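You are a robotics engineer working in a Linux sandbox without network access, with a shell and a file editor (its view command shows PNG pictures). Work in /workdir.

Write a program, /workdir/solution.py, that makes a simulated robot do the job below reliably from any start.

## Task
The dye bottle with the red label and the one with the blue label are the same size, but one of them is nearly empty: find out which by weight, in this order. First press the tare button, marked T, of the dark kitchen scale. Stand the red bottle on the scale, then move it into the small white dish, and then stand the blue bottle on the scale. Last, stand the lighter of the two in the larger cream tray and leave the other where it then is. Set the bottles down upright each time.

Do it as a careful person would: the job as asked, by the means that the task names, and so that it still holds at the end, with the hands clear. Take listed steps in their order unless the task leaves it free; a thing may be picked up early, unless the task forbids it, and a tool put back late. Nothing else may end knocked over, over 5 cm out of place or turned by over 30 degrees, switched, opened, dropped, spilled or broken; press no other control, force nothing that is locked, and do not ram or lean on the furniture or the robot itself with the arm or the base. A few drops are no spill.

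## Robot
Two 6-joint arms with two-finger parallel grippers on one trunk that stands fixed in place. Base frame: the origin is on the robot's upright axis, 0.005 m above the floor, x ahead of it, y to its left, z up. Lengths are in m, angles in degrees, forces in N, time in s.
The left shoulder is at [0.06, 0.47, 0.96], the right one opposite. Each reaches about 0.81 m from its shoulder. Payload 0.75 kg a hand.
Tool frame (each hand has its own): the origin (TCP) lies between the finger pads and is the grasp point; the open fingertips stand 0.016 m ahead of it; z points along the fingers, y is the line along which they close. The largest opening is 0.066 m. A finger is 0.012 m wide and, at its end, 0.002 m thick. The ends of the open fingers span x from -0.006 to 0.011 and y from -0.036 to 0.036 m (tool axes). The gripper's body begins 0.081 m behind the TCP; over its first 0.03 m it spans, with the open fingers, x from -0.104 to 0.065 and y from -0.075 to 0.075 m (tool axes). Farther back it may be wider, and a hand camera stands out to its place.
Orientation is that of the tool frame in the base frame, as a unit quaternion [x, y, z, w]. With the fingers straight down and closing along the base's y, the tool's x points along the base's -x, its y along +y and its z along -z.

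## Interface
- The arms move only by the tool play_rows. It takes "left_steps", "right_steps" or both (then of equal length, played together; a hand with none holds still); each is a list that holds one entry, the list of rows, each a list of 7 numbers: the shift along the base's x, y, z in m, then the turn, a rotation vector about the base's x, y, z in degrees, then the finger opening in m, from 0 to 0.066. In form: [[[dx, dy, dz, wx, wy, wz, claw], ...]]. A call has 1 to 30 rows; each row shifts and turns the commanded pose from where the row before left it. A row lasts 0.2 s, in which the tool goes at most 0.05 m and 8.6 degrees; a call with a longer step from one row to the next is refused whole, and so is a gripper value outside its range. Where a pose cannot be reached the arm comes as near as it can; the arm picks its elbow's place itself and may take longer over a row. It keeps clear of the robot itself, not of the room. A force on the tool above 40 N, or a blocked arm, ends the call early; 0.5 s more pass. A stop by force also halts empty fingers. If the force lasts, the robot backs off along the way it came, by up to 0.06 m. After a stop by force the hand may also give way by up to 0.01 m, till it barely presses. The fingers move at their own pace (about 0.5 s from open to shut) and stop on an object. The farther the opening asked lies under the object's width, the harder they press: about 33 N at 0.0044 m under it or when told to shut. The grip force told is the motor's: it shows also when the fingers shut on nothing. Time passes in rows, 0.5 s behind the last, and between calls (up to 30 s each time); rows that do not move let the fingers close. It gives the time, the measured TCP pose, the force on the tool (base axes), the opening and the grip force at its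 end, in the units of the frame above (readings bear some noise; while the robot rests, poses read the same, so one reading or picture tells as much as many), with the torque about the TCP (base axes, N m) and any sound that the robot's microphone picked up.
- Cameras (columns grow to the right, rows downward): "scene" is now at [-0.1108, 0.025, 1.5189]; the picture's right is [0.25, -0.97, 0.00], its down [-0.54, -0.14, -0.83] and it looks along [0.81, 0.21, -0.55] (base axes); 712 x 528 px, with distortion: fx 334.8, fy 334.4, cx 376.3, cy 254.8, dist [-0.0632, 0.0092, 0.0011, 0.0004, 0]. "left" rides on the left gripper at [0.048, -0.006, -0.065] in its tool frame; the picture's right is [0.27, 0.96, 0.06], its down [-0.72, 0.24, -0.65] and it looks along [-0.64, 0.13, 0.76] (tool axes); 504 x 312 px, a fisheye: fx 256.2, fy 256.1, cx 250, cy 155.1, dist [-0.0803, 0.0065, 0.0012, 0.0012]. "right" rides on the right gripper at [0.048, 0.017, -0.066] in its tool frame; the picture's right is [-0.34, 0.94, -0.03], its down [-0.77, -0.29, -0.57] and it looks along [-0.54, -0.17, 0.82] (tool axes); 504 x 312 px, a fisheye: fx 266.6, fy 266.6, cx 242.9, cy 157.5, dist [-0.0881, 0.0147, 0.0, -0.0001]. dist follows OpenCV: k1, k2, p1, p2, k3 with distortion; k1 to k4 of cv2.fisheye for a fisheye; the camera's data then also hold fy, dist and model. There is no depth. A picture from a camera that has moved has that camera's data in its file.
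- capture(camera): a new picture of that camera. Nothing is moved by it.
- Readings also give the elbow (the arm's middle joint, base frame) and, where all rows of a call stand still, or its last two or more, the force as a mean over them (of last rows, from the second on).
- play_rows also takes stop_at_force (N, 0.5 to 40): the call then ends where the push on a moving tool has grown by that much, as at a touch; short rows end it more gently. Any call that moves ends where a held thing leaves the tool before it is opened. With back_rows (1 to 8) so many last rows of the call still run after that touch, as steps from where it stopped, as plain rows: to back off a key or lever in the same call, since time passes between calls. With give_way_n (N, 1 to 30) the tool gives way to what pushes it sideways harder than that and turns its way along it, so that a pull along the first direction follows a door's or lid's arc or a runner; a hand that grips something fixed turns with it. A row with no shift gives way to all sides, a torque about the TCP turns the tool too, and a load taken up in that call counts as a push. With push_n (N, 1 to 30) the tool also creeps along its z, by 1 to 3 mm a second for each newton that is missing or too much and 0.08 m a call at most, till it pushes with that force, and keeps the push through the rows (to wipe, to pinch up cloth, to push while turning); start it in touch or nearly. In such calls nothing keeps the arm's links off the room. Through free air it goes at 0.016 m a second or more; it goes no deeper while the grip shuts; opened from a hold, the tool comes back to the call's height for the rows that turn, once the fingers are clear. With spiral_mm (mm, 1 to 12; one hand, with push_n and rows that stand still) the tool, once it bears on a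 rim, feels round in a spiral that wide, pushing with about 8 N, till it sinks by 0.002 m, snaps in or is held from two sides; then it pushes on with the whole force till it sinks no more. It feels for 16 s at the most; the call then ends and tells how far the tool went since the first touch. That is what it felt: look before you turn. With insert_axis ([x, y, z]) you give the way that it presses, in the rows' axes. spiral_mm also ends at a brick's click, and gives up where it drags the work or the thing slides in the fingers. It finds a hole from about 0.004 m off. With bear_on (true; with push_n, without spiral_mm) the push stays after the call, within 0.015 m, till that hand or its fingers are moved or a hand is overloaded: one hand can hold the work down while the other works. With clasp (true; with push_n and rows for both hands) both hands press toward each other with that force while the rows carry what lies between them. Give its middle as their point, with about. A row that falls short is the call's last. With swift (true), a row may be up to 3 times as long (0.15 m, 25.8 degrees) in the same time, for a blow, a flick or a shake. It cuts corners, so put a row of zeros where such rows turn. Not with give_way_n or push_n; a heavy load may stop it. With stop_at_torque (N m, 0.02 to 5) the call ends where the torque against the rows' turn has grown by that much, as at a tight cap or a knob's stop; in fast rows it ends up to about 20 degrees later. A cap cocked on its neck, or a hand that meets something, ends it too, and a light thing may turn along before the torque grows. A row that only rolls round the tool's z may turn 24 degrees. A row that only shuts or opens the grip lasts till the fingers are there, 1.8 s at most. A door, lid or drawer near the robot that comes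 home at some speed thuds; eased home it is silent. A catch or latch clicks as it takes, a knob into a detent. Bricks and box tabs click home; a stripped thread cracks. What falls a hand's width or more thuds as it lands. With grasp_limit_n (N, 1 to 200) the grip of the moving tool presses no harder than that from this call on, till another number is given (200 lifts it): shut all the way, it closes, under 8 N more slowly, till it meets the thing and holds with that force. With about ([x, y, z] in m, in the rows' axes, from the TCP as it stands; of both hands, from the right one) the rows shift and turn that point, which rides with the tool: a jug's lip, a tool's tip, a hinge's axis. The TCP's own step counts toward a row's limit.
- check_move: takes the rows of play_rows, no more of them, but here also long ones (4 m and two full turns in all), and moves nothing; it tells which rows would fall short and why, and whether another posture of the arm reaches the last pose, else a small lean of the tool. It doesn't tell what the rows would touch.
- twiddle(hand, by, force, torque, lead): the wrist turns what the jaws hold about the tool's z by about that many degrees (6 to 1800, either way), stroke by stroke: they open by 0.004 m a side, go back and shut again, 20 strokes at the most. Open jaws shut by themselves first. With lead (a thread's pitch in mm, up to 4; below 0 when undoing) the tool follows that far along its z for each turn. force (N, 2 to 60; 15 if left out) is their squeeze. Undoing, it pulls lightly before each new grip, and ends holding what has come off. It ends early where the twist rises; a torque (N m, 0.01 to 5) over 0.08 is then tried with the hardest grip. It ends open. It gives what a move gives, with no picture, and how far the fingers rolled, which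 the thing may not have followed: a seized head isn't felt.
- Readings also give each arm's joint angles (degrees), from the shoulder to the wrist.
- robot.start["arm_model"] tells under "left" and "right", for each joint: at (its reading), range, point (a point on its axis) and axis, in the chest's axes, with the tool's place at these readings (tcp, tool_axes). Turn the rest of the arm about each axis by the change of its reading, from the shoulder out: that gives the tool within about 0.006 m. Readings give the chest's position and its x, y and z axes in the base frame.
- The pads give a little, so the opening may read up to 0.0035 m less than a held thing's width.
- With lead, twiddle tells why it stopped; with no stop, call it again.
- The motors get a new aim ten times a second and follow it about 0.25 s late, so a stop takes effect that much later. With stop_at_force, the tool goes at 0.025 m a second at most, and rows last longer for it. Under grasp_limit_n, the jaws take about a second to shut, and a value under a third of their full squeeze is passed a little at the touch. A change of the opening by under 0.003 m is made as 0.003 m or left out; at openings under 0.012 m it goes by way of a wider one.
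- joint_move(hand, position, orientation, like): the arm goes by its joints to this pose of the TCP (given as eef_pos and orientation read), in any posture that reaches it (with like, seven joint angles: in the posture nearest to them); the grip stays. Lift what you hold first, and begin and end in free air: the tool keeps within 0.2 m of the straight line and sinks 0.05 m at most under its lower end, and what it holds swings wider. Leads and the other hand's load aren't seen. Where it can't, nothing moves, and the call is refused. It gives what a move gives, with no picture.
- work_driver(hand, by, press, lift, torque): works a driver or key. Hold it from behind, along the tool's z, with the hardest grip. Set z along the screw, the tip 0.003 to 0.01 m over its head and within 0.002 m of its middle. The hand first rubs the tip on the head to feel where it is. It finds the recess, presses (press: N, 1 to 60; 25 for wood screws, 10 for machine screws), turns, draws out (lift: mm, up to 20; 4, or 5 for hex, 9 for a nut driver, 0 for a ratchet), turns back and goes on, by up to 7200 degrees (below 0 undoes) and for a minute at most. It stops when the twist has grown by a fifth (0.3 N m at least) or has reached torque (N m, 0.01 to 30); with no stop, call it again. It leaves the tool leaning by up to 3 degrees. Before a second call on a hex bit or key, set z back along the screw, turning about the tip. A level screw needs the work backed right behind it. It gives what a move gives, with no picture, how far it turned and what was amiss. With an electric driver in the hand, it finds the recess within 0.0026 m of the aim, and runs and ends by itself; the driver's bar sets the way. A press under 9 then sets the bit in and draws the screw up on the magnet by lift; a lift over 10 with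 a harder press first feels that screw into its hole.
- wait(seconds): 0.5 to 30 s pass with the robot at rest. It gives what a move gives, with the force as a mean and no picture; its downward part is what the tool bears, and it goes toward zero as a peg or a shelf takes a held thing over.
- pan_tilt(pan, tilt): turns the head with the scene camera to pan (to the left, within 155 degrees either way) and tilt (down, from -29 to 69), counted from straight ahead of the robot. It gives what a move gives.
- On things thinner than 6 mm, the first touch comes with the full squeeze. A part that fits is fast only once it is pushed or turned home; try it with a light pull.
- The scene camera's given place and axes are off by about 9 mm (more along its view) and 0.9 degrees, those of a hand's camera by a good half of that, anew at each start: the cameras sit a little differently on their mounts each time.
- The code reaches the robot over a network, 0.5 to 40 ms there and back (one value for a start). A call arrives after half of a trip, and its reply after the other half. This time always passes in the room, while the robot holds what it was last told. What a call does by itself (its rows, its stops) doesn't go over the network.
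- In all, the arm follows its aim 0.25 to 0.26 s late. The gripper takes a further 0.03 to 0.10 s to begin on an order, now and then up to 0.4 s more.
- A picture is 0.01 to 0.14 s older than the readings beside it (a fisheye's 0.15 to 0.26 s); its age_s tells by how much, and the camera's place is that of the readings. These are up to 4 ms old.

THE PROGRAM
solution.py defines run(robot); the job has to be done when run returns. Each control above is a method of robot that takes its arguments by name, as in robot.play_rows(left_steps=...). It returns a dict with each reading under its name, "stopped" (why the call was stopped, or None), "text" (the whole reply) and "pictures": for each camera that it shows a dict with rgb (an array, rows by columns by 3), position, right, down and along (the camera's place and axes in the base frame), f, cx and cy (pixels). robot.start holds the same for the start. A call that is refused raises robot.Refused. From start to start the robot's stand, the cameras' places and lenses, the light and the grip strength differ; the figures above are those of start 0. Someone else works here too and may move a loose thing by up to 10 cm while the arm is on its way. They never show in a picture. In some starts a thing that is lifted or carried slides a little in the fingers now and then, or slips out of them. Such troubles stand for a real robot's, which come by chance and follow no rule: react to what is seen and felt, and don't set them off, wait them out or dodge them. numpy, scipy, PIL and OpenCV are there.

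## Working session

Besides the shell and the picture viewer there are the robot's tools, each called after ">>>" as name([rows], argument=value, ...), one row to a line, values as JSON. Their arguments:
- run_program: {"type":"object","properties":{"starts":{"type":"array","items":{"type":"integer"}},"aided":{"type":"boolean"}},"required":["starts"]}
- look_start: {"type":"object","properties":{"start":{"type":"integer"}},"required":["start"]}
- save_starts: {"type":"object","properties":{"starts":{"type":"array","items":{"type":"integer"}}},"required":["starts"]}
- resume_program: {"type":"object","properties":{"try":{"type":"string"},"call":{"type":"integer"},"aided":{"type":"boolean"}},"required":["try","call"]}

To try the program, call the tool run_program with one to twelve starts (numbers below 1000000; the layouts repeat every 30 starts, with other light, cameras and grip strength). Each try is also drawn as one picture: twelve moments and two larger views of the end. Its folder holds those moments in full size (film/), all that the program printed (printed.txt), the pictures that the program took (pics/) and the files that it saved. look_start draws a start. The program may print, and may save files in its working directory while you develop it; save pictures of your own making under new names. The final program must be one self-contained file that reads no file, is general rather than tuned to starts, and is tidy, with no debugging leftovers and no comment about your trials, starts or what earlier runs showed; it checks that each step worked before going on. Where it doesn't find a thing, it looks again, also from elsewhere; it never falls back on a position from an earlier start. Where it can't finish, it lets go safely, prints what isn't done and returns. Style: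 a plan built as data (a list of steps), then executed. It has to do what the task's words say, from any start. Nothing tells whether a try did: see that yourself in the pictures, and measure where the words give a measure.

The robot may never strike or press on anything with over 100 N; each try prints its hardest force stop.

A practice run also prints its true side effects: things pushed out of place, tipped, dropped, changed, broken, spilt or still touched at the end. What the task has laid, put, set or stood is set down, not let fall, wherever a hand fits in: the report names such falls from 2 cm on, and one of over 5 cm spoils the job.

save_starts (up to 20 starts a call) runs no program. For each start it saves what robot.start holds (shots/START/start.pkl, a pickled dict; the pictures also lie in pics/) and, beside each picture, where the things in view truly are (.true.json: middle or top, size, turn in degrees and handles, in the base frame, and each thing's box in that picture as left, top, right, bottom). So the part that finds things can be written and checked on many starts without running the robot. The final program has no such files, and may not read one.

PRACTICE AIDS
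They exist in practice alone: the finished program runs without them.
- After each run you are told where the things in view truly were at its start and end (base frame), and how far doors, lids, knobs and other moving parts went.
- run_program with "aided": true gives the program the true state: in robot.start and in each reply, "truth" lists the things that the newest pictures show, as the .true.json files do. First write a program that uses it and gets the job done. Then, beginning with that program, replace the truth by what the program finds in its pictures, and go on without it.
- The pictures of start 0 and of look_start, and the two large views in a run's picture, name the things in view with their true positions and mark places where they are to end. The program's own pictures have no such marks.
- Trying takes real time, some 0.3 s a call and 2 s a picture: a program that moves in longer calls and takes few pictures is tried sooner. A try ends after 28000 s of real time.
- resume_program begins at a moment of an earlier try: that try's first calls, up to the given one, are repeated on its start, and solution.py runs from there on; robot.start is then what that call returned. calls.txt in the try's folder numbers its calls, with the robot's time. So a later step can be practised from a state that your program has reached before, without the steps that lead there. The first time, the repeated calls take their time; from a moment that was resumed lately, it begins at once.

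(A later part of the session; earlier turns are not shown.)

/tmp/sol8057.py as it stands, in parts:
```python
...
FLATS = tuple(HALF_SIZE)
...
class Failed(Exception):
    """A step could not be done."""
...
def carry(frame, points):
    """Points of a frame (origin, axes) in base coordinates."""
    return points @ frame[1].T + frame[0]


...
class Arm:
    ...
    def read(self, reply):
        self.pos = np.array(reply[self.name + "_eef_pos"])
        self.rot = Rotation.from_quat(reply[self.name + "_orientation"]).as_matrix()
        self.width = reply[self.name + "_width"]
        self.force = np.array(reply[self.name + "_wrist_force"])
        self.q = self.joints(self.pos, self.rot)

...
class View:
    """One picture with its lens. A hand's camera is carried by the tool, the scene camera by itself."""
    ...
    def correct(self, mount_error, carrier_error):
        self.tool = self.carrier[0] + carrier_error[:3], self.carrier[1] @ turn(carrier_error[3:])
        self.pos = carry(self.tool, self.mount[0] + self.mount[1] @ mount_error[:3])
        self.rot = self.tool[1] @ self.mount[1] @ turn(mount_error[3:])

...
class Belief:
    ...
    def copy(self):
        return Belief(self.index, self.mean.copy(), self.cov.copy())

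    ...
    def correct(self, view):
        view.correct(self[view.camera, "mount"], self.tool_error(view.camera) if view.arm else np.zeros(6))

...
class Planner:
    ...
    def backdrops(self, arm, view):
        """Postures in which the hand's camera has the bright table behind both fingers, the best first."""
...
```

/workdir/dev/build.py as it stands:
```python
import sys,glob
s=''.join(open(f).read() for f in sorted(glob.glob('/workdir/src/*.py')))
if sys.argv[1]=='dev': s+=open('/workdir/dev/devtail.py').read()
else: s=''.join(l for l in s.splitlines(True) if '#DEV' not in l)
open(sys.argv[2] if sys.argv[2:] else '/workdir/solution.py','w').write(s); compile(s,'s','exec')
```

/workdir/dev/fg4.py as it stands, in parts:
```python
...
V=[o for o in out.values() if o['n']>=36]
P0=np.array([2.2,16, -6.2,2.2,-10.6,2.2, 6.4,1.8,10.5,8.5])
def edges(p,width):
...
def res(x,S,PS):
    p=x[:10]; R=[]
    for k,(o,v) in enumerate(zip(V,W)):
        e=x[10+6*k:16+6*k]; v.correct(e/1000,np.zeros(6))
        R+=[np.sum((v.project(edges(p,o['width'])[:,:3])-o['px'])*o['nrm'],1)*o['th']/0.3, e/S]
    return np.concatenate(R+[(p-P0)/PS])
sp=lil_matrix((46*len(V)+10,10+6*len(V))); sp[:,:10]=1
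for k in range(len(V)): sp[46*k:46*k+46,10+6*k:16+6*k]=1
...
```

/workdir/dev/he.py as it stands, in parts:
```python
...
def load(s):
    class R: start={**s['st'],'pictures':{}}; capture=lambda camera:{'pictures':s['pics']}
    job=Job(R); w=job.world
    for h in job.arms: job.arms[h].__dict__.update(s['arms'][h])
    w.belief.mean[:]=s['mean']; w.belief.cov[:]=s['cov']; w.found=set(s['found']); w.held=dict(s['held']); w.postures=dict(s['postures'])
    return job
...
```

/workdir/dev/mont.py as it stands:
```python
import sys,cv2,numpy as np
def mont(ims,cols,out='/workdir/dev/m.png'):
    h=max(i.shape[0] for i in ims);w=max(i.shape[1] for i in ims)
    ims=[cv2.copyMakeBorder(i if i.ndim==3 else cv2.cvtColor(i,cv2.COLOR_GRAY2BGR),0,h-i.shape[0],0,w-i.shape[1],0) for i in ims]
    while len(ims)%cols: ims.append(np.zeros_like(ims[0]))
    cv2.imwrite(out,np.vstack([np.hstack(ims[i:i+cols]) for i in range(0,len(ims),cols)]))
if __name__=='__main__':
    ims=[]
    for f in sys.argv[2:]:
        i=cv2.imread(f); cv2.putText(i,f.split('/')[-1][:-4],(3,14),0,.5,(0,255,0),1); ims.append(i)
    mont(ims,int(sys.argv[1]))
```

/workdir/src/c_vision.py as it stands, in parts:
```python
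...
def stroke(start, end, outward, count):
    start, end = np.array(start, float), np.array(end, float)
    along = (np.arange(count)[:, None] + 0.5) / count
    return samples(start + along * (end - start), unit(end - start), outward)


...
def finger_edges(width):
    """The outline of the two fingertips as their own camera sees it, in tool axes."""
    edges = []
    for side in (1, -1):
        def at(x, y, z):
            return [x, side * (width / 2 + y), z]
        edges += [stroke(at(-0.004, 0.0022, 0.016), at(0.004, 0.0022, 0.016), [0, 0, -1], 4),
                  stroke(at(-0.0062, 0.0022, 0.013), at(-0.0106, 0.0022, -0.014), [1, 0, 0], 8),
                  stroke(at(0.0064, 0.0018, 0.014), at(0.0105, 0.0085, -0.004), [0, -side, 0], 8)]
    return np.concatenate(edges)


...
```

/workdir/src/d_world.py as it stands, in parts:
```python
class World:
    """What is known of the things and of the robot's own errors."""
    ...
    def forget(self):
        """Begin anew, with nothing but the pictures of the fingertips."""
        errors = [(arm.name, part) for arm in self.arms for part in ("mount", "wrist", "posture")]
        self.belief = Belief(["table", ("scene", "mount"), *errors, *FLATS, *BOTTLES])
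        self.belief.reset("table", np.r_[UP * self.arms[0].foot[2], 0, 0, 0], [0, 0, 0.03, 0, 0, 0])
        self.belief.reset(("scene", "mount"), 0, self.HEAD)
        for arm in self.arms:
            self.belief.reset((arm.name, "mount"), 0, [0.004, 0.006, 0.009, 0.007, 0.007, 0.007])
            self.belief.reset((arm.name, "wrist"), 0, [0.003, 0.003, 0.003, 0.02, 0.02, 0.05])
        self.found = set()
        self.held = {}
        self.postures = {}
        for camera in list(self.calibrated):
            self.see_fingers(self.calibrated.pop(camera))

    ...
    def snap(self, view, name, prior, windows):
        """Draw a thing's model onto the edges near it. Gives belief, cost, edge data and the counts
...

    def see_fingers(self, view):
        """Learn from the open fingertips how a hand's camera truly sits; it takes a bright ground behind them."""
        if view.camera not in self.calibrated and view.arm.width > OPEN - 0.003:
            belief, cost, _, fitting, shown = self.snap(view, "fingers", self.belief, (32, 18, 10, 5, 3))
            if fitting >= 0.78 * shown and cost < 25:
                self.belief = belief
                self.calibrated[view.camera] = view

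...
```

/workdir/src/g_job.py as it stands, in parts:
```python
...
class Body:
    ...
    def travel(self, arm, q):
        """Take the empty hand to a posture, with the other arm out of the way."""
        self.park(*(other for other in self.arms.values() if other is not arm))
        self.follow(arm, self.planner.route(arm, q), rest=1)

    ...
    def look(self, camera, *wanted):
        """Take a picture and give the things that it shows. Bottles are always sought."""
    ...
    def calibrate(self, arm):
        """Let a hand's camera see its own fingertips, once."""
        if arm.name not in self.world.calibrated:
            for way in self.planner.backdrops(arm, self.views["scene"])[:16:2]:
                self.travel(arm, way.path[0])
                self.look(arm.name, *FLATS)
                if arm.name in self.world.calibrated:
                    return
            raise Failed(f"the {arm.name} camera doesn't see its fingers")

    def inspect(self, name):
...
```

```bash
cd /workdir; kill -- -$(cat /tmp/bash_jobs.1000/ad4fded535d3/pid); python3 - <<'E'
s=open('dev/fg4.py').read()
s=s[:s.index("sp=lil_matrix")]+'''
N=len(V)
def solve(S,PS):
    x=np.r_[P0,np.zeros(6*N)]
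    for it in range(8):
        r=res(x,S,PS); J=np.zeros((len(r),len(x)))
        for j in range(10):
            d=x.copy(); d[j]+=1e-3; J[:,j]=(res(d,S,PS)-r)*1e3
        for j in range(6):
            d=x.copy(); d[10+j::6]+=1e-3; g=(res(d,S,PS)-r)*1e3
            for k in range(N): J[46*k:46*k+46,10+6*k+j]=g[46*k:46*k+46]
        w=np.ones(len(r))
        if it>2: w[:-10].reshape(-1,46)[:,:40]=1/(1+(r[:-10].reshape(-1,46)[:,:40]/3)**2)
        x=x-np.linalg.solve(J.T*w@J,J.T*w@r)
    return x,res(x,S,PS)
for S,PS in (([3,3,6,5,5,5],np.full(10,1e-3)),([3,3,6,5,5,5],np.full(10,5.)),([3,3,6,5,5,5],np.r_[5,.01,[5]*8])):
    x,f=solve(np.array(S),PS)
    E=x[10:].reshape(-1,6); R=f[:-10].reshape(-1,46)[:,:40]*.3
    L=np.array([o['mount'][0][1]<0 for o in V])
    print(x[:10].round(2).tolist(),'cost',round(f@f),'rms',np.sqrt(np.mean(R**2)).round(3),'worst',np.sqrt(np.mean(R**2,1)).max().round(2)); print('  mean L',E[L].mean(0),'R',E[~L].mean(0),'sd',E.std(0),flush=True)
'''
open('dev/fg4.py','w').write(s)
E
OMP_NUM_THREADS=1 timeout 300 python3 dev/fg4.py | cut -c1-200
```

```text
[2.2, 16.0, -6.2, 2.2, -10.6, 2.2, 6.4, 1.8, 10.5, 8.5] cost 3756 rms 0.317 worst 0.68
  mean L [ -0.4   4.9  -4.6   2.9 -17.8  -9.7] R [-1.6  5.  -4.1  2.1 14.3  8.4] sd [ 2.7  3.   5.3  5.  17.  11.3]
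[-0.59, 16.33, -1.49, -0.51, -9.99, 1.58, 9.51, 1.74, 13.35, 9.34] cost 1305 rms 0.207 worst 0.74
  mean L [-1.3 -0.   1.3 -0.   0.3 -2.4] R [-1.1  0.1  1.6  0.1 -1.2  1.4] sd [2.6 2.9 5.  3.6 2.9 6.1]
[-0.71, 16.0, -1.25, -0.64, -9.75, 1.45, 9.58, 1.49, 13.41, 9.09] cost 1305 rms 0.207 worst 0.74
  mean L [-1.2  0.   1.3 -0.   0.3 -2.4] R [-1.1  0.1  1.6  0.  -1.2  1.4] sd [2.6 2.9 5.  3.6 2.9 6.1]
```

```bash
cd /workdir; for r in runs/01[6-9]* runs/02*; do grep -a -A1 -m1 "click" $r/out.txt | grep -a press | cut -c1-40; done | tr '\n' ';'; echo; cat src/b_arm.py; grep -a -h "shut" runs/01[89]*/out.txt | cut -c1-120 | head -30
```

```text
   press [ 0.5 -0.6 -6.2] 4;   press [ 0.1 -0.5 -4.1] 2;   press [ 0.4  0.4 -2.7] 0;   press [-0.4  0.1 -3. ] 0;   press [ 0.4 -0.6 -3.8] 4;   press [-0.2  0.2 -3.8] 2;   press [-0.  -0.5 -2.5] 2;   press [-0.   0.8 -5.2] 2;   press [ 0.8 -0.2 -3.7] 2;   press [ 0.2  0.2 -5.3] 3;   press [-0.7 -0.2 -4.4] 2;   press [-0.3 -0.4 -5.3] 2;   press [ 0.2  0.5 -3.4] 2;   press [-0.1 -0.6 -5.4] 3;   press [ 0.5 -0.5 -8. ] 0;   press [-0.4 -0.4 -3.6] 2;   press [-0.4 -0.2 -3.6] 1;   press [-0.2 -1.1 -3.6] 2;   press [ 1.1  0.  -6. ] 2;   press [ 0.2  0.8 -5.9] 2;   press [ 0.4  0.  -5. ] 5;   press [-0.4  0.7 -4.4] 1;   press [ 0.6 -0.5 -5.1] 2;   press [ 0.1 -1.3 -3.4] 3;   press [ 0.3  0.  -5. ] 3;   press [-0.  -0.4 -4.1] 1;   press [-0.1  0.1 -8.7] 3;   press [-0.2 -0.2 -3.6] 1;   press [ 0.7 -0.4 -3.6] 2;   press [ 0.   0.4 -4.4] 3;   press [ 0.5  0.7 -4.8] 2;   press [-0.3 -0.6 -4.5] 2;   press [-0.2  0.7 -5.3] 2;


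# ---------------------------------------------------------------------------------------- the arms

SWING = 15

# The open gripper as balls in tool axes: x, y, z, radius.
FINGER_BALLS = np.array([(0, side * y, z, radius) for side in (1, -1) for y, z, radius in
                         ((0.037, 0.008, 0.008), (0.04, -0.008, 0.012), (0.046, -0.03, 0.018), (0.052, -0.058, 0.026))])
BODY_BALLS = np.array([(x, y, -0.096, 0.02) for x in (-0.018, 0.018) for y in (-0.062, -0.03, 0, 0.03, 0.062)]
                      + [(-0.082, y, z, 0.022) for y in (-0.008, 0.008) for z in (-0.1, -0.12)]
                      + [(-0.045, 0, -0.125, 0.022), (0, 0, -0.13, 0.036), (0, 0, -0.165, 0.036),
                         (0, 0, -0.2, 0.04), (0.052, 0, -0.074, 0.026)])


class Arm:
    """Kinematics and last readings of one arm.

    A posture is six angles: waist, upper arm from the upright, elbow bend, forearm roll, wrist bend
    and wrist roll. The hand works with its camera on top, where it overlooks the table.
    """

    LOW = np.array([-150, -80, 19, -130, 14, -166]) * DEGREE
    HIGH = np.array([150, 75, 155, 130, 120, 166]) * DEGREE
    DEAD_BAND = np.array([0.28, 1.95, 0.87, 0.3, 0.3, 0.3]) * DEGREE
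    SAG = np.array([0, 1.9, 0, 0, 0, 0]) * DEGREE  # for each metre that the wrist stands out

    def __init__(self, name, start):
        model = start["arm_model"][name]
        points = np.array(model["point"])
        self.name = name
        self.foot, self.shoulder = points[:2] + start["chest position"]
        self.inward = -np.sign(self.shoulder[1])
        self.upper, self.fore = norm(points[3] - points[1]), norm(points[5] - points[3])
        self.hand = norm(model["tcp"] - points[5])
        self.claw = OPEN
        self.read(start)
        self.resync()

    def read(self, reply):
        self.pos = np.array(reply[self.name + "_eef_pos"])
        self.rot = Rotation.from_quat(reply[self.name + "_orientation"]).as_matrix()
        self.width = reply[self.name + "_width"]
        self.force = np.array(reply[self.name + "_wrist_force"])
        self.q = self.joints(self.pos, self.rot)

    def resync(self):
        """Take the measured posture as the commanded one, as the robot does after a stop."""
        self.aim = self.q.copy()
        self.slack = self.DEAD_BAND * [0.5, 0.15, 0.85, 0.5, 0.5, 0.5]

    def feels_only_friction(self):
        """In a nearly stretched arm the joints' friction reads as a large force along the arm."""
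        out = unit(self.chain(self.q)[1] - self.shoulder)
        return self.q[2] < 60 * DEGREE and norm(np.cross(self.force, out)) < 20

    def joints(self, pos, rot):
        wrist = pos - self.hand * rot[:, 2] - self.shoulder
        bend = np.arccos(np.clip((wrist @ wrist - self.upper**2 - self.fore**2) / (2 * self.upper * self.fore), -1, 1))
        lean = (np.arctan2(norm(wrist[:2]), wrist[2])
                - np.arctan2(self.fore * np.sin(bend), self.upper + self.fore * np.cos(bend)))
        m = (turn(UP * heading(wrist)) @ turn([0, lean + bend, 0])).T @ rot
        return np.array([heading(wrist), lean, bend, heading(m[:, 2]), np.arccos(np.clip(m[2, 2], -1, 1)),
                         np.arctan2(m[2, 1], -m[2, 0])])

    def chain(self, q):
        """Elbow, wrist and tool frame of a posture."""
        waist = turn(UP * q[0])
        fore = waist @ turn([0, q[1] + q[2], 0])
        rot = fore @ turn(UP * q[3]) @ turn([0, q[4], 0]) @ turn(UP * q[5])
        elbow = self.shoulder + waist @ [np.sin(q[1]), 0, np.cos(q[1])] * self.upper
        wrist = elbow + fore[:, 2] * self.fore
        return elbow, wrist, (wrist + rot[:, 2] * self.hand, rot)

    def pose(self, q):
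        return self.chain(q)[2]

    def miss(self, q, point):
        """How far a point of the tool is from where it would be at this posture."""
        return carry((self.pos, self.rot), point) - carry(self.pose(q), point)

    def allows(self, q):
        return bool(np.all((q >= self.LOW) & (q <= self.HIGH)))

    def spare_reach(self, point):
        return self.upper + self.fore + self.hand - 0.015 - norm((point - self.shoulder)[:2])

    def facing(self, pos, pitch, swing):
        """Tool axes with level fingers, pitched down and swung inward from the way out of the shoulder."""
        yaw = heading(pos - self.shoulder) + self.inward * swing * DEGREE
        return turn(UP * yaw) @ turn([0, (90 + pitch) * DEGREE, 0]) @ turn(UP * np.pi)

    def posture(self, pos, pitch, swing=SWING):
        return self.joints(pos, self.facing(pos, pitch, swing))

    def sunk(self, pos, rot):
        """A posture at the height of this slightly lower pose, and as near it as can be without any lifting joint."""
        q = self.joints(pos, rot)
        elbow, wrist, _ = self.chain(self.q)
        way = np.maximum(q - self.q, 1e-6)[1:3]
        drop = way @ [norm((wrist - joint)[:2]) for joint in (self.shoulder, elbow)]
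        q[1:3] = self.q[1:3] + way * max(wrist[2] - self.chain(q)[1][2], 0) / drop
        return self.joints(self.chain(q)[1] + rot[:, 2] * self.hand, rot)

    def raised(self, q):
        """A posture high above the things, on the same bearing."""
        out = (self.pose(q)[0] - self.shoulder) * LEVEL
        return self.posture(self.shoulder + unit(out) * np.clip(norm(out), 0.3, 0.58) + UP * 0.21, 40)

    def parked(self):
        return self.posture(self.shoulder + [0.24, -self.inward * 0.15, 0.27], 55)

    def balls(self, q):
        """Middles and radii of balls that hold the arm, the fingers first."""
        elbow, wrist, tool = self.chain(q)
        gripper = np.concatenate([FINGER_BALLS, BODY_BALLS])
        links = np.concatenate([np.linspace(wrist, elbow, 9), np.linspace(elbow, self.shoulder, 9)[1:-3]])
        return (np.concatenate([carry(tool, gripper[:, :3]), links]),
                np.r_[gripper[:, 3], np.full(len(links), 0.045)])

    def rows(self, path, step):
        """Rows from the measured posture through these; each joint's dead band is crossed as it reverses."""
        rows, here = [], self.q
        for goal in path:
            way = goal - here
            taken = np.where(way > 0.0012, self.slack, 0) - np.where(way < -0.0012, self.DEAD_BAND - self.slack, 0)
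            self.slack = self.slack - taken
            count = int(np.ceil(max(norm(self.pose(goal)[0] - self.pose(here)[0]) / step,
                                    abs(way).max() / (4 * step), 1)))
            before, after = (norm((self.chain(q)[1] - self.shoulder)[:2]) for q in (here, goal))
            aims = [self.aim + taken + (way - self.SAG * (after - before)) * k / count for k in range(1, count + 1)]
            while aims:
                (pos, rot), (next_pos, next_rot) = self.pose(self.aim), self.pose(aims[0])
                shift, spin = next_pos - pos, turn_vector(next_rot @ rot.T) / DEGREE
                if norm(shift) > 0.045 or norm(spin) > 8.4:
                    aims.insert(0, (self.aim + aims[0]) / 2)
                else:
                    rows.append([*shift.tolist(), *spin.tolist(), self.claw])
                    self.aim = aims.pop(0)
            here = goal
        return rows
 look 50s shut  R[-5,-5,-2] 
 look 78s shut  R[-7,-4,-3] 
 look 110s shut  B[-6,-3,-3]t0/1 
 look 145s shut  R[-5,-5,-4]t0/1 
 look 53s shut  R[1,5,8] 
 look 84s shut  R[-1,8,5] 
 look 119s shut  B[-1,9,6] 
 look 155s shut  R[3,10,6] 
 look 48s shut  R[-7,-5,-2]t0/1 
 look 75s shut  R[-7,-3,-1]t0/1 
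 look 107s shut  B[-5,-6,-3]t0/1 
 look 142s shut  R[-6,-5,-3] 
 look 51s shut  R[-1,0,3]t0/1 
 look 81s shut  R[-1,1,3] 
 look 112s shut  B[-3,1,3]t0/1 
 look 150s shut  R[-1,1,2] 
 look 54s shut  R[-4,-2,6] 
 look 94s shut  R[-3,-3,6] 
 look 122s shut  B[-3,-5,6] 
 look 155s shut  R[-4,-5,6] 
 look 51s shut  R[-1,7,-3] 
 look 75s shut  R[-1,7,-3] 
 look 104s shut  B[-2,6,-3] 
 look 136s shut  R[-1,6,-7]t0/1 
 look 76s shut  R[1,5,4]t0/1 
 look 98s shut  R[3,5,8] 
 look 125s shut  R[4,6,7] 
 look 213s shut  R[0,2,5] 
 look 245s shut  B[0,4,4]t0/1 
 look 281s shut  R[0,3,3]t1/1 grep: runs/017_start45/out.txt: No such file or directory
```

```bash
cd /workdir; cat src/f_plan.py; sed -n '/def report/,/^def /p' dev/*.py | head -40
```

```text
# ---------------------------------------------------------------------------------------- planning

Way = namedtuple("Way", "cost arm path")
NO_WAY = Way(np.inf, None, [])
SWINGS = (15, 30, 0, 45, -15, -30, -45)
CARRY_HEIGHT, HOVER_HEIGHT = 0.041, 0.031
RELAY_COST = 30

# Shapes of a carrying path: its cost, how far it bows sideways and how far above the carrying height it runs.
ARCS = ((0, 0, 0.01), (2, 0.05, 0.01), (2, -0.05, 0.01), (3, 0, 0), (4, 0.1, 0.01), (4, -0.1, 0.01),
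        (5, 0.05, 0), (5, -0.05, 0), (9, 0, 0.12), (12, 0, -0.01))


def box_distance(excess):
    return norm(np.maximum(excess, 0), axis=-1) + np.minimum(excess.max(-1), 0)


def dense(path):
    """A path with further postures at least every five degrees."""
    legs = [np.linspace(a, b, 2 + int(abs(b - a).max() / (5 * DEGREE)))[1:] for a, b in zip(path, path[1:])]
    return [path[0], *itertools.chain(*legs)]


def way_back(rot):
    """The direction in which open fingers leave a cap."""
    return unit(0.8 * UP - rot[:, 2])


class Planner:
    """Chooses arms, postures and paths that are in reach and keep clear of the things."""

    def __init__(self, world):
        self.world = world

    def gap(self, arm, q, bottle=None, grip=None):
        """The arm's least distance from anything. The fingers may touch the bottle, or carry it in this grip."""
        world = self.world
        middles, radii = arm.balls(q)
        tool, fingers = world.tool(arm, q), len(FINGER_BALLS)
        gripper = fingers + len(BODY_BALLS)
        middles[:gripper] = carry(tool, np.concatenate([FINGER_BALLS, BODY_BALLS])[:, :3])
        if grip:
            cap, axis = grip
            middles = np.r_[middles, carry(tool, np.linspace(cap - axis * 0.02, cap + axis * (FOOT + BODY_RADIUS), 5))]
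            radii = np.r_[radii, np.full(5, BODY_RADIUS)]
        low = middles[:, 2] - world.belief.table
        gaps = []
        for name in world.found:
            origin, axes = world.frame(name)
            local = (middles - origin) @ axes
            if name in FLATS:
                low = np.minimum(low, box_distance(abs(local) - [*HALF_SIZE[name], FLAT_HEIGHT]))
            elif name != bottle or not grip:
                radial, height = norm(local[:, :2], axis=1), local[:, 2]
                distance = np.min([box_distance(np.c_[radial - radius, height - top, FOOT - height])
                                   for radius, top in ((CAP_RADIUS, CAP_HALF), (BODY_RADIUS, SHOULDER / 1.5))], 0)
                gaps.append((distance - radii)[fingers * (name == bottle):].min())
        # The fingers' place is known best, so they may come nearer to the table than the rest.
        low -= radii
        return min([5 * (low[:fingers].min() + 0.005), low[fingers:].min(), *gaps])

    def cost(self, arm, path, bottle=None, grip=None):
        """Grows as the path nears things or the end of the reach; infinite where it can't be gone."""
        if not all(map(arm.allows, path)):
            return np.inf
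        gap = min(self.gap(arm, q, bottle, grip) for q in dense(path))
        bend = min(q[2] for q in path) / DEGREE
        return np.inf if gap < 0.006 else max(0.028 - gap, 0)**2 * 2e4 + max(32 - bend, 0) / 8

    def route(self, arm, goal):
        """A path for the empty hand: the direct one if that is clear, else one high over the things."""
        high, over = arm.raised(arm.q), arm.raised(goal)
        enough = min(0.04, self.gap(arm, arm.q) - 0.002, self.gap(arm, goal) - 0.002)
        return max(([goal], [over, goal], [high, over, goal]),
                   key=lambda path: min(enough, *(self.gap(arm, q) for q in dense([arm.q, *path]))))

    def change_cost(self, arm):
        return 1.0 * (norm(arm.q - arm.parked()) < 0.2) + 0.5 * (arm.name not in self.world.calibrated)

    def press(self):
        """Postures over the tare button: for a first look, for a second, and with the fingertips on it."""
        world, ways = self.world, []
        button = carry(world.frame("scale"), BUTTON)
        for arm, pitch, swing in itertools.product(world.arms, (70, 80, 60, 50, 90), SWINGS):
            rot = arm.facing(button, pitch, swing)
            path = [world.joints(arm, button - rot[:, 2] * FINGERTIP + way_back(rot) * distance, rot)
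                    for distance in (0.095, 0.03, 0)]
            cost = abs(pitch - 72) / 10 + abs(swing - SWING) / 15 + self.change_cost(arm) + norm(button - arm.shoulder)
            ways.append(Way(cost + self.cost(arm, path), arm, path))
        return min(ways, key=lambda way: way.cost)

    def grasps(self, name):
        """Ways onto a bottle's cap, clear or not: postures for a first look, for a second, and for the grip.
        The hand comes slantwise from beyond the cap, and from above if the bottle lies."""
        world = self.world
        cap, axis, upright = world.point_on(name, -0.002), world.axis(name), world.axis(name)[2] > 0.7
        for arm, slant, swing in itertools.product(world.arms, range(10, 66, 5), SWINGS):
            side = unit((arm.shoulder - cap) * LEVEL) if upright else UP
            across = turn(axis * arm.inward * swing * DEGREE * (1 if upright else 0.5)) @ unit(np.cross(axis, side))
            along = turn(-across * slant * DEGREE) @ np.cross(axis, across)
            rot = np.transpose([np.cross(across, along), across, along])
            path = [world.joints(arm, cap + way_back(rot) * distance, rot) for distance in (0.075, 0.032, 0)]
            cost = abs(slant - 35) / 10 + abs(swing - SWING * upright) / 15 + self.change_cost(arm)
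            yield Way(cost + min(norm(turn_vector(world.tool(arm)[1] @ rot.T)) * 8, 0.8), arm, path)

    def holding(self, arm, grip, foot, swing, lean=0.0):
        """The tool's pose that holds a bottle over this point, upright to within lean."""
        cap, axis = grip
        rot = arm.facing(foot, np.arcsin(-axis[2]) / DEGREE, swing)
        tilt = tilt_to(rot @ axis)
        rot = turn(rot[:, 1] * lean) @ turn(-tilt) @ rot
        return foot - rot @ (cap + axis * FOOT), rot

    def lift(self, arm, q, name, grip):
        """From the grip up to carrying height; a bottle that lay is turned upright in the air."""
        world = self.world
        pos, rot = world.tool(arm, q)
        if (rot @ grip[1])[2] > 0.8:
            rise = CARRY_HEIGHT - FOOT + world.belief.table - carry((pos, rot), grip[0])[2]
            return Way(0, arm, [world.joints(arm, pos + UP * max(rise, 0.02), rot)])
        ways = []
        for (rise, height), swing in itertools.product(((0.06, 0.08), (0.11, 0.1), (0.17, 0.17)), SWINGS):
            foot = pos * LEVEL + UP * (world.belief.table + height)
            path = [world.joints(arm, pos + UP * rise / 2, rot), world.joints(arm, pos + UP * rise, rot),
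                    world.joints(arm, *self.holding(arm, grip, foot, swing))]
            ways.append(Way(self.cost(arm, path, name, grip) + 20 * rise + abs(swing - SWING) / 15, arm, path))
        return min(ways, key=lambda way: way.cost)

    def over_table(self, point, margin=0.0):
        """Whether a point lies between things that stand on the table, and so surely over it."""
        places = np.array([self.world.place(name) for name in self.world.found] + self.world.trodden)[:, :2]
        hull = cv2.convexHull(np.float32(places * 1000))
        return cv2.pointPolygonTest(hull, (1000 * point[0], 1000 * point[1]), True) > -1000 * margin

    def spots_on(self, target, best=None):
        """Points of a flat thing to stand a bottle on, each with its cost. The best is given in its axes."""
        step, count = {"scale": (0.015, 2), "tray": (0.01, 2), "dish": (0.009, 1)}[target]
        middle = PAN if target == "scale" else UP * FLOOR[target]
        room = np.subtract(HALF_SIZE[target], BODY_RADIUS + 0.011)
        shifts = [np.array([*k, 0]) * step for k in itertools.product(range(-count, count + 1), repeat=2)]
        aside = 0 if best is None else best - middle
        return [(norm(shift - aside) * 2 / step, carry(self.world.frame(target), middle + shift))
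                for shift in shifts if np.all(abs(shift[:2]) < room)]

    def free_spots(self, name):
        """Points of the bare table with room for a bottle, each with its cost."""
        world = self.world
        spots = []
        for shift in itertools.product(np.arange(-0.4, 0.4, 0.015), repeat=2):
            point = world.place("scale") + [*shift, 0]
            if self.over_table(point, 0.01):
                room = min(box_distance(abs((point - world.place(flat)) @ world.frame(flat)[1])[:2] - HALF_SIZE[flat])
                           for flat in world.found.intersection(FLATS)) - BODY_RADIUS
                if room > 0.012:
                    spots.append((max(0.03 - room, 0) * 200 + 15 * norm((point - world.place(name))[:2]), point))
        return spots

    def spots_around(self, point):
        """Points to hold a bottle over so that it no longer hides what is below this one."""
        spots = point * LEVEL + ring(0.07, self.world.belief.table + FLAT_HEIGHT, 8)
        return [(5 * (not self.over_table(spot, 0.02)), spot) for spot in spots]

    def put(self, arm, q, name, grip, spots, limit=np.inf):
        """The best way to carry a held bottle to just above one of these spots."""
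        world, best = self.world, NO_WAY._replace(cost=limit)
        start, start_rot = world.tool(arm, q)
        higher = grip[0] + grip[1] * (CARRY_HEIGHT - HOVER_HEIGHT), grip[1]
        options = [(cost + abs(swing - SWING) / 15 + lean, spot, swing, lean)
                   for (cost, spot), swing, lean in itertools.product(spots, SWINGS, (0, 4))]
        for cost, spot, swing, lean in sorted(options, key=lambda option: option[0]):
            if cost >= best.cost:
                break
            down, rot = self.holding(arm, grip, spot, swing, lean * DEGREE)
            hover = down + UP * (world.belief.table + HOVER_HEIGHT - spot[2])
            ends = [world.joints(arm, pos, rot) for pos in (hover, down, down + way_back(rot) * 0.075)]
            cost += self.cost(arm, ends, name)
            span = norm((hover - start) * LEVEL)
            side, spin = unit(np.cross(UP, hover - start)), turn_vector(rot @ start_rot.T)
            end = hover + UP * (CARRY_HEIGHT - HOVER_HEIGHT)
            for extra, bulge, rise in ARCS:
                if cost + extra >= best.cost:
                    break
                if bulge and not self.over_table((start + end) / 2 + side * bulge, 0.02):
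                    continue
                path = []
                for k in np.linspace(0.008 / span, 1, 3 + int(span / 0.03)) if span > 0.025 else ():
                    pos = start + (end - start) * k + side * bulge * np.sin(np.pi * k)
                    pos[2] = max(pos[2], end[2] + rise * (k < 1 or rise > 0.1))
                    path.append(world.joints(arm, pos, turn(spin * k) @ start_rot))
                path.append(ends[0])
                twist = abs(np.diff([q, *path], axis=0)).max() / DEGREE
                near = self.cost(arm, path[:-1], name, grip) if path[1:] else self.cost(arm, path, name, higher)
                total = cost + extra + max(twist - 30, 0) / 10 + near / 2
                if total < best.cost:
                    best = Way(total, arm, path)
        return best if best.arm else NO_WAY

    def pick(self, name, spots, limit=np.inf):
        """The best grasp from which the bottle can be lifted and stood on one of these spots."""
        best = NO_WAY._replace(cost=limit)
        for cost, arm, path in sorted(self.grasps(name), key=lambda way: way.cost):
            reachable = [spot for spot in spots if arm.spare_reach(spot[1]) > 0 and cost + spot[0] + 1 < best.cost]
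            cost += self.cost(arm, path, name) if reachable else np.inf
            if cost < best.cost:
                grip = self.world.grip(name, self.world.tool(arm, path[-1]))
                lift = self.lift(arm, path[-1], name, grip)
                cost += lift.cost
            if cost < best.cost:
                cost += self.put(arm, lift.path[-1], name, grip, reachable, best.cost - cost).cost
            if cost < best.cost:
                best = Way(cost, arm, path)
        return best if best.arm else NO_WAY

    def foresee(self, name, spots, onward):
        """The least cost of standing a bottle on a spot and of what then follows, and that spot."""
        best, tried = (np.inf, None), []
        for cost, spot in sorted(spots, key=lambda spot: spot[0]):
            if len(tried) < 25 and cost + 4 < best[0] and all(norm(spot - other) > 0.02 for other in tried):
                tried.append(spot)
                cost = self.pick(name, [(cost, spot)], best[0]).cost
                if cost < best[0]:
                    with self.world.supposing(name, spot):
                        cost += onward(best[0] - cost)
                if cost < best[0]:
                    best = cost, spot
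        return best

    def journey(self, name, target, limit=np.inf):
        """The cost of taking a bottle to a target, and a spot to change grips at if it takes two."""
        def direct(limit):
            return self.pick(name, self.spots_on(target), limit).cost

        if (cost := direct(limit)) < np.inf or limit <= RELAY_COST:
            return cost, None
        world, spots = self.world, self.free_spots(name)
        for x, y in itertools.product(np.linspace(-0.05, 0.05, 5), np.linspace(-0.025, 0.075, 5)):
            spots.append((2, carry(world.frame("scale"), np.array([x, y, FLAT_HEIGHT]))))
        arms = [max(world.arms, key=lambda arm: arm.spare_reach(world.place(end))) for end in (name, target)]
        stops = []
        for cost, spot in spots:
            spare = min(arm.spare_reach(spot) for arm in arms)
            room = min((norm((spot - world.place(other))[:2]) for other in world.bottles() - {name}), default=1)
            if spare > 0.01 and room > 2.4 * BODY_RADIUS:
                stops.append((RELAY_COST + cost + 50 * (max(0.08 - spare, 0) + max(0.1 - room, 0)), spot))
        return self.foresee(name, stops, direct)

    def leaving_room(self, name, target):
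        """The point of a flat thing, in its axes, at which a bottle lets another get from the dish to the tray."""
        world = self.world
        waiting = [other for other in world.bottles() - {name} if world.under(world.place(other)) == "dish"]
        for most in (RELAY_COST, np.inf) if waiting and target == "scale" and "tray" in world.found else ():
            _, spot = self.foresee(name, self.spots_on(target),
                                   lambda limit: self.journey(waiting[0], "tray", min(limit, most))[0])
            if spot is not None:
                return (spot - world.place(target)) @ world.frame(target)[1]
        return None

    def vantages(self, point, height):
        """Ways to postures from which a hand's camera looks at a point over its fingers, the best first."""
        world, ways = self.world, []
        for arm, pitch, swing in itertools.product(world.arms, (50, 35, 20), (15, -20)):
            rot = arm.facing(point, pitch, swing)
            back = (height + 0.075) / np.tan((pitch + 27) * DEGREE) - 0.02
            q = world.joints(arm, point + UP * height - unit(rot[:, 2] * LEVEL) * back, rot)
            ways.append(Way(self.cost(arm, [q]) + self.change_cost(arm) + (50 - pitch) / 20 + (swing < 0), arm, [q]))
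        return sorted((way for way in ways if way.cost < 4), key=lambda way: way.cost)

    def backdrops(self, arm, view):
        """Postures in which the hand's camera has the bright table behind both fingers, the best first."""
        world, ways = self.world, []
        bright = cv2.blur(np.float32(view.clear & view.coloured["table"]), (21, 21))
        for shift, pitch, swing in itertools.product([0, *ring(0.1, 0, 6), *ring(0.2, 0, 10)], (5, 25), (20, -20, -45)):
            pos = world.place("scale") + shift + UP * (0.29 - 0.002 * pitch)
            q = arm.posture(pos, pitch, swing)
            eye = carry(arm.pose(q), BODY_BALLS[-1, :3])
            rays = carry(arm.pose(q), finger_edges(OPEN)[:, :3]) - eye
            ground = eye + rays * (world.belief.table - eye[2]) / rays[:, 2:]
            dark = 1 - sample(bright, view.project(ground)).mean()
            ways.append(Way(self.cost(arm, [q]) + 10 * dark + 0.3 * norm(q - arm.q) + 2 * (not self.over_table(
                ground.mean(0), 0.15)), arm, [q]))
        return sorted((way for way in ways if way.cost < np.inf), key=lambda way: way.cost)
def report(job, camera, seen, wanted):
    w = job.world; s = ''
    for n in FLATS + BOTTLES:
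        if n in seen:
            if n in _TN: L = [(np.array(t['centre']) - [0, 0, .009] if 'centre' in t else np.array(t['top']) - [0, 0, .003], 0) for t in _truth if t['name'] == _TN[n]]
            else: L = [(np.array(t['centre']), t['tilt']) for t in _truth if t['name'] == 'dye bottle cap']
            L = [l for l in L if n in _TN or norm(l[0] - w.place(n)) < .06]
            s += ' ' + n[0].upper()
            if L:
                p, t = min(L, key=lambda l: norm(l[0] - w.place(n))); s += str(((w.place(n) - p) * 1000).round().astype(int).tolist()).replace(' ', '')
                e = np.degrees(np.arccos(min(w.axis(n)[2], 1)))
                if t or e > 1: s += f't{e:.0f}/{t}'
        elif n in wanted: s += ' no-' + n
    debug(f' look {_t[0]:.0f}s', camera, s, (w.belief.tool_error(camera) * [1e3, 1e3, 1e3, 57, 57, 57]).round().astype(int).tolist() if camera in job.arms else '')
class _Log:
    def __init__(s, r): s._r = r; s.start = r.start; s.Refused = r.Refused; s.log = [('start', {}, r.start)]
    def __getattr__(s, n):
        def f(**k):
            o = getattr(s._r, n)(**k); s.log.append((n + ':', k, o)); _truth[:] = o.get('truth') or []; _t[0] = o.get('time_s', _t[0]); return o
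        return f
_run = run
def run(robot):
```

```bash
cd /workdir; cat > dev/fg5.py <<'E'
s=open('/workdir/dev/fg4.py').read()
s=s[:s.index("for S,PS in")].replace("v.correct(e/1000,np.zeros(6))","v.correct((e+np.r_[x[10:13]@v.mount[1],0,0,0])/1000,np.zeros(6))").replace("p=x[:10]","p=x[:13]").replace("e=x[10+6*k:16+6*k]","e=x[13+6*k:19+6*k]").replace("10.5,8.5])","10.5,8.5,0,0,0])").replace("range(10)","range(13)").replace("10+j::6","13+j::6").replace("10+6*k+j","13+6*k+j").replace(":-10]",":-13]")
exec(s)
def tips(v,e):
    v.correct(e,np.zeros(6)); return (np.array([0,0,.008])-v.pos)@v.rot
for y in (1.0,1.5):
    P0[0]=y
    PS=np.r_[.01,.01,.3,5,5,5,.3,5,5,5,9,9,9]
    x,f=solve(np.array([3,3,6,5,5,5]),PS)
    E=x[13:].reshape(-1,6); R=f[:-13].reshape(-1,46)[:,:40]*.3
    L=np.array([o['mount'][0][1]<0 for o in V])
    print(x[:13].round(2).tolist(),'cost',round(f@f),'rms',np.sqrt(np.mean(R**2)).round(3),'worst',np.sort(np.sqrt(np.mean(R**2,1)))[-4:].round(2).tolist()); print('  mean L',E[L].mean(0),'R',E[~L].mean(0),'sd',E.std(0),flush=True)
    D=np.array([v.mount[1]@(tips(v,(e+np.r_[x[10:13]@v.mount[1],0,0,0])/1000)-tips(v,o['err'])) for v,o,e in zip(W,V,E)])*1000
    print('  tcp change L',D[L].mean(0),'R',D[~L].mean(0),D.std(0),abs(D).max(0))
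E
OMP_NUM_THREADS=1 timeout 500 python3 dev/fg5.py | cut -c1-200
```

```text
[1.0, 16.0, -5.6, 1.1, -14.29, 3.26, 5.78, 3.25, 9.59, 10.89, -2.66, -1.32, -3.09] cost 1321 rms 0.208 worst [0.39, 0.41, 0.45, 0.75]
  mean L [-0.5  0.1 -0.2 -0.   0.4 -2.5] R [ 0.5 -0.3 -0.2  0.2 -0.9  1.5] sd [2.8 3.1 5.2 3.7 3.  6.1]
  tcp change L [ 1.1 -0.2 -2.8] R [ 1.1  0.2 -2.8] [0.1 0.2 0.2] [1.3 0.4 3.1]
[1.5, 16.0, -5.68, 1.6, -14.43, 3.79, 5.85, 3.77, 9.66, 11.41, -2.02, -1.36, -4.26] cost 1327 rms 0.208 worst [0.39, 0.41, 0.45, 0.75]
  mean L [-0.6  0.1 -0.3 -0.   0.3 -2.5] R [ 0.7 -0.4 -0.3  0.2 -0.8  1.5] sd [2.9 3.1 5.3 3.7 2.9 6.1]
  tcp change L [ 0.4  0.1 -1.5] R [ 0.4 -0.  -1.5] [0.1 0.1 0.2] [0.7 0.3 1.8]
```

```bash
cd /workdir; cp dev/fg.pkl dev/fg_old.pkl; python3 - <<'E'
import sys; sys.path.insert(0,'dev'); from sub import sub
sub('c_vision.py','''stroke(at(-0.004, 0.0022, 0.016), at(0.004, 0.0022, 0.016), [0, 0, -1], 4),
                  stroke(at(-0.0062, 0.0022, 0.013), at(-0.0106, 0.0022, -0.014), [1, 0, 0], 8),
                  stroke(at(0.0064, 0.0018, 0.014), at(0.0105, 0.0085, -0.004), [0, -side, 0], 8)]''','''stroke(at(-0.004, 0.0015, 0.016), at(0.004, 0.0015, 0.016), [0, 0, -1], 4),
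                  stroke(at(-0.0057, 0.0016, 0.013), at(-0.0144, 0.0038, -0.014), [1, 0, 0], 8),
                  stroke(at(0.0058, 0.0038, 0.014), at(0.0097, 0.0114, -0.004), [0, -side, 0], 8)]''')
E
OMP_NUM_THREADS=1 python3 dev/fg3.py | cut -c1-120 | awk '{print $1,$2,$3,$4,$5,$NF}' | tr '\n' ';'; python3 - <<'E'
import pickle,numpy as np
a=pickle.load(open('/workdir/dev/fg.pkl','rb')); b=pickle.load(open('/workdir/dev/fg_old.pkl','rb'))
D=np.array([(a[k]['err']-b[k]['err'])*1000 for k in a if a[k]['n']>=36 and b[k]['n']>=36]); print(D.mean(0).round(1),D.std(0).round(1))
E=np.array([a[k]['err']*1000 for k in a if a[k]['n']>=36]); print(E.mean(0).round(1),E.std(0).round(1))
E
```

```text
(29, 'left') 40 40 5 0.21;(73, 'left') 40 40 1 0.18;(64, 'left') 39 38 4 0.44;(111, 'left') 38 38 4 0.27;(106, 'left') 37 39 3 0.19;(103, 'left') 39 38 1 0.24;(36, 'left') 39 40 4 0.22;(47, 'left') 40 40 2 0.22;(23, 'left') 40 40 5 0.32;(100, 'left') 39 40 2 0.21;(5, 'left') 39 39 2 0.25;(46, 'left') 38 37 2 0.41;(8, 'left') 40 40 2 0.18;(55, 'left') 40 40 2 0.28;(2, 'left') 36 37 4 0.52;(56, 'left') 40 40 1 0.19;(58, 'left') 38 38 2 0.17;(45, 'left') 36 38 2 0.19;(75, 'left') 39 39 0 0.17;(83, 'left') 40 40 5 0.24;(4, 'left') 40 40 2 0.2;(94, 'left') 38 39 2 0.24;(49, 'left') 38 40 3 0.32;(13, 'left') 37 37 5 0.3;(52, 'left') 39 40 4 0.3;(40, 'left') 40 39 8 0.54;(53, 'left') 36 36 4 0.22;(28, 'left') 39 39 1 0.17;(90, 'left') 38 38 3 0.24;(66, 'left') 36 39 4 0.24;(54, 'left') 38 38 4 0.3;(1, 'right') 40 40 2 0.15;(21, 'right') 36 36 5 0.25;(11, 'right') 40 40 2 0.19;(44, 'right') 40 40 0 0.13;(56, 'right') 39 39 4 0.24;(13, 'right') 40 40 1 0.15;(91, 'right') 40 40 3 0.16;(26, 'right') 39 39 3 0.23;(18, 'right') 40 40 2 0.22;(67, 'right') 40 40 2 0.21;(53, 'right') 40 40 2 0.2;(73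, 'right') 40 40 1 0.23;(103, 'right') 40 40 3 0.21;(7, 'right') 40 39 3 0.4;(111, 'right') 37 37 5 0.2;(61, 'right') 37 36 2 0.48;(101, 'right') 40 40 4 0.27;[-0.1 -0.7  1.5 -0.8  0.3  1. ] [0.2 0.1 0.1 0.3 0.7 3.1]
[-1.5  3.6 -2.5 -0.6 -0.5 -0.8] [3.1 3.  5.4 0.8 1.2 3.9]
```

```bash
cd /workdir; python3 - <<'E'
import sys; sys.path.insert(0,'dev'); from sub import sub
sub('d_world.py','self.see_fingers(self.calibrated.pop(camera))','self.see_fingers(self.calibrated.pop(camera), 0)')
sub('d_world.py','def see_fingers(self, view):','def see_fingers(self, view, share=0.78):')
sub('d_world.py','fitting >= 0.78 * shown and cost < 25','fitting >= share * shown and cost < 25')
sub('g_job.py','''        """Let a hand's camera see its own fingertips, once."""
        if arm.name not in self.world.calibrated:
            for way in self.planner.backdrops(arm, self.views["scene"])[:16:2]:
                self.travel(arm, way.path[0])
                self.look(arm.name, *FLATS)
                if arm.name in self.world.calibrated:
                    return
            raise Failed(f"the {arm.name} camera doesn't see its fingers")
''','''        """Let a hand's camera see its own fingertips, once. If no picture shows them whole, the best one serves."""
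        world, views = self.world, []
        if arm.name in world.calibrated:
            return
        for way in self.planner.backdrops(arm, self.views["scene"])[:16:2]:
            self.travel(arm, way.path[0])
            self.look(arm.name, *FLATS)
            if arm.name in world.calibrated:
                return
            views.append(self.views[arm.name])
        for share, view in itertools.product((0.7, 0.6, 0.5), views):
            world.see_fingers(view, share)
        if arm.name not in world.calibrated:
            raise Failed(f"the {arm.name} camera doesn't see its fingers")
''')
E
cat > dev/fg6.py <<'E'
exec(open('/workdir/dev/fg.py').read().split("if __name__")[0])
import glob,collections
res=collections.defaultdict(list)
for d in sorted(glob.glob('/workdir/runs/*/log.pkl'))[-45:]:
    run=d.split('/')[-2]; cnt={'left':0,'right':0}
    for c,p,arms in views(run):
        cnt[c]+=1
        if cnt[c]>12: continue
        w=World(list(arms.values())); v=View(c,p,arms[c])
        b,cost,dd,fit,sh=w.snap(v,'fingers',w.belief,(32,18,10,5,3))
        b.correct(v); res[run,c].append((fit,cost,v.mount[1]@((carry(v.tool,np.array([0,0,.008]))-v.pos)@v.rot)*1000))
by=collections.defaultdict(list)
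for k,L in res.items():
    best=max(L,key=lambda l:l[0])
    if len(L)>2: print(k[0][-8:],k[1][0],[int(l[0]) for l in L[:4]],best[0],end='; ')
    if best[0]>=36:
        for f,c,t in L:
            if c<25: by[f//4*4].append(norm(t-best[2]))
print()
for f in sorted(by): print(f,len(by[f]),np.percentile(by[f],[50,90,100]))
E
OMP_NUM_THREADS=1 timeout 550 python3 dev/fg6.py
```

```text
_start18 r [26, 20, 40, 21] 40; _start36 l [40, 13, 18, 12] 40; _start39 r [29, 35, 28, 21] 35; _start40 l [39, 21, 19, 21] 40; _start44 r [23, 40, 32, 28] 40; _start45 l [38, 19, 19, 20] 40; _start46 l [37, 23, 23, 21] 40; _start47 l [40, 18, 19, 18] 40; _start49 l [40, 23, 23, 22] 40; _start50 r [31, 35, 23, 13] 35; _start40 l [39, 20, 20, 19] 40; _start45 l [38, 19, 9, 19] 40; _start51 r [26, 35, 24, 25] 40; _start51 l [36, 13, 24, 24] 36; _start52 l [40, 23, 25, 23] 40; _start53 r [18, 40, 21, 21] 40; _start53 l [36, 28, 21, 24] 36; _start54 l [31, 38, 18, 17] 40; _start55 l [40, 17, 23, 21] 40; _start56 r [13, 39, 25, 22] 39; _start56 l [40, 21, 20, 20] 40; _start57 l [36, 18, 20, 17] 40; _start58 l [38, 14, 19, 18] 40; _start45 l [38, 18, 14, 18] 40; _start53 l [36, 28, 24, 24] 39; _start59 l [37, 17, 11, 21] 40; _start60 l [39, 22, 24, 22] 40; _start61 r [36, 40, 23, 35] 40; _start62 l [33, 17, 14, 24] 40; _start64 l [30, 38, 38, 21] 40; _start66 l [39, 12, 23, 15] 40; _start67 r [37, 28, 19, 26] 37; _start69 r [32, 30, 30, 30] 32; _start70 l [34, 23, 22, 21] 40; _start73 r [25, 40, 21, 8] 40; _start73 l [30, 40, 23, 23] 40; _start75 l [39, 23, 14, 18] 40; _start83 l [28, 40, 28, 17] 40; start100 l [40, 13, 22, 23] 40; _start90 l [38, 17, 24, 21] 40; _start91 r [25, 40, 19, 26] 40; _start92 l [33, 20, 21, 24] 40; _start94 l [39, 19, 21, 18] 40; _start97 r [37, 25, 13, 12] 37; _start67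 r [40, 40, 40] 40; start101 r [37, 30, 40, 24] 40; start103 r [25, 40, 22, 21] 40; start103 l [27, 21, 38, 27] 38; start106 l [39, 14, 23, 13] 40; start111 r [23, 21, 21, 37] 37; start111 l [31, 25, 38, 15] 38; 
4 2 [4.7 5.6 5.8]
8 9 [15.4 27.1 29.9]
12 32 [10.2 20.2 25.8]
16 52 [ 2.9 21.5 30.2]
20 130 [ 0.7 13.1 30.7]
24 79 [ 0.5  9.1 15.8]
28 59 [0.3 0.8 7. ]
32 46 [0.2 0.5 0.6]
36 48 [0.2 0.5 0.9]
40 86 [0.1 0.4 0.6]
```

```bash
cd /workdir; sed -i 's/itertools.product((0.7, 0.6, 0.5), views)/itertools.product((0.7, 0.6), views)/' src/g_job.py; python3 dev/build.py dev; tail -5 solution.py; grep -n "lighter" solution.py | head; cat dev/st.py
```

```text
    global _out
    r = _Log(robot); _out = open('out.txt', 'w')
    try: _run(r)
    except Exception: debug(traceback.format_exc()); print(traceback.format_exc()[-500:])
    finally: pickle.dump(r.log, open('log.pkl', 'wb'))
1:"""Weigh the red and the blue dye bottle on the kitchen scale and put the lighter one in the tray.
1571:    def stand_lighter(self, target):
1666:        lighter = min(self.grams, key=self.grams.get)
1667:        for name, target in {"red": "dish", "blue": "scale", lighter: "tray"}.items():
1711:    ("stand the lighter bottle in the tray", Job.stand_lighter, "tray"),
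# per try: lowest carry clearance (readings), lowering stats, troubles
import sys,glob,re,numpy as np
for f in sorted(glob.glob(f'/workdir/runs/{sys.argv[1]}*/out.txt')):
    T=open(f).read(); L=T.splitlines(); dips=[]; carry=False
    for l in L:
        if l.startswith('  put'): carry=int(re.search(r'miss (\d+)',l)[1])>30
        elif not l.startswith('   go'): carry=False
        elif carry and (m:=re.match(r'\s+go \w+ \d+ \[([^\]]*)\] \[',l)): dips.append(float(m[1].split()[2]))
    runs=re.findall(r'(?:   go [^\n]*\n   lower [^\n]*\n)+',T); ends=[re.findall(r'lower (\S+)',r)[-1] for r in runs]
    print(f.split('/')[3],'dip',min(dips or [0]),max(dips or [0]),'lower',ends,'UNSEEN',T.count('UNSEEN'),'new',re.findall(r"new place (\w)\w+ \('(\w+)",T[T.find('STEP press'):])[:8],'SHORT',T.count('SHORT'),re.findall('TROUBLE (.*)',T))
```

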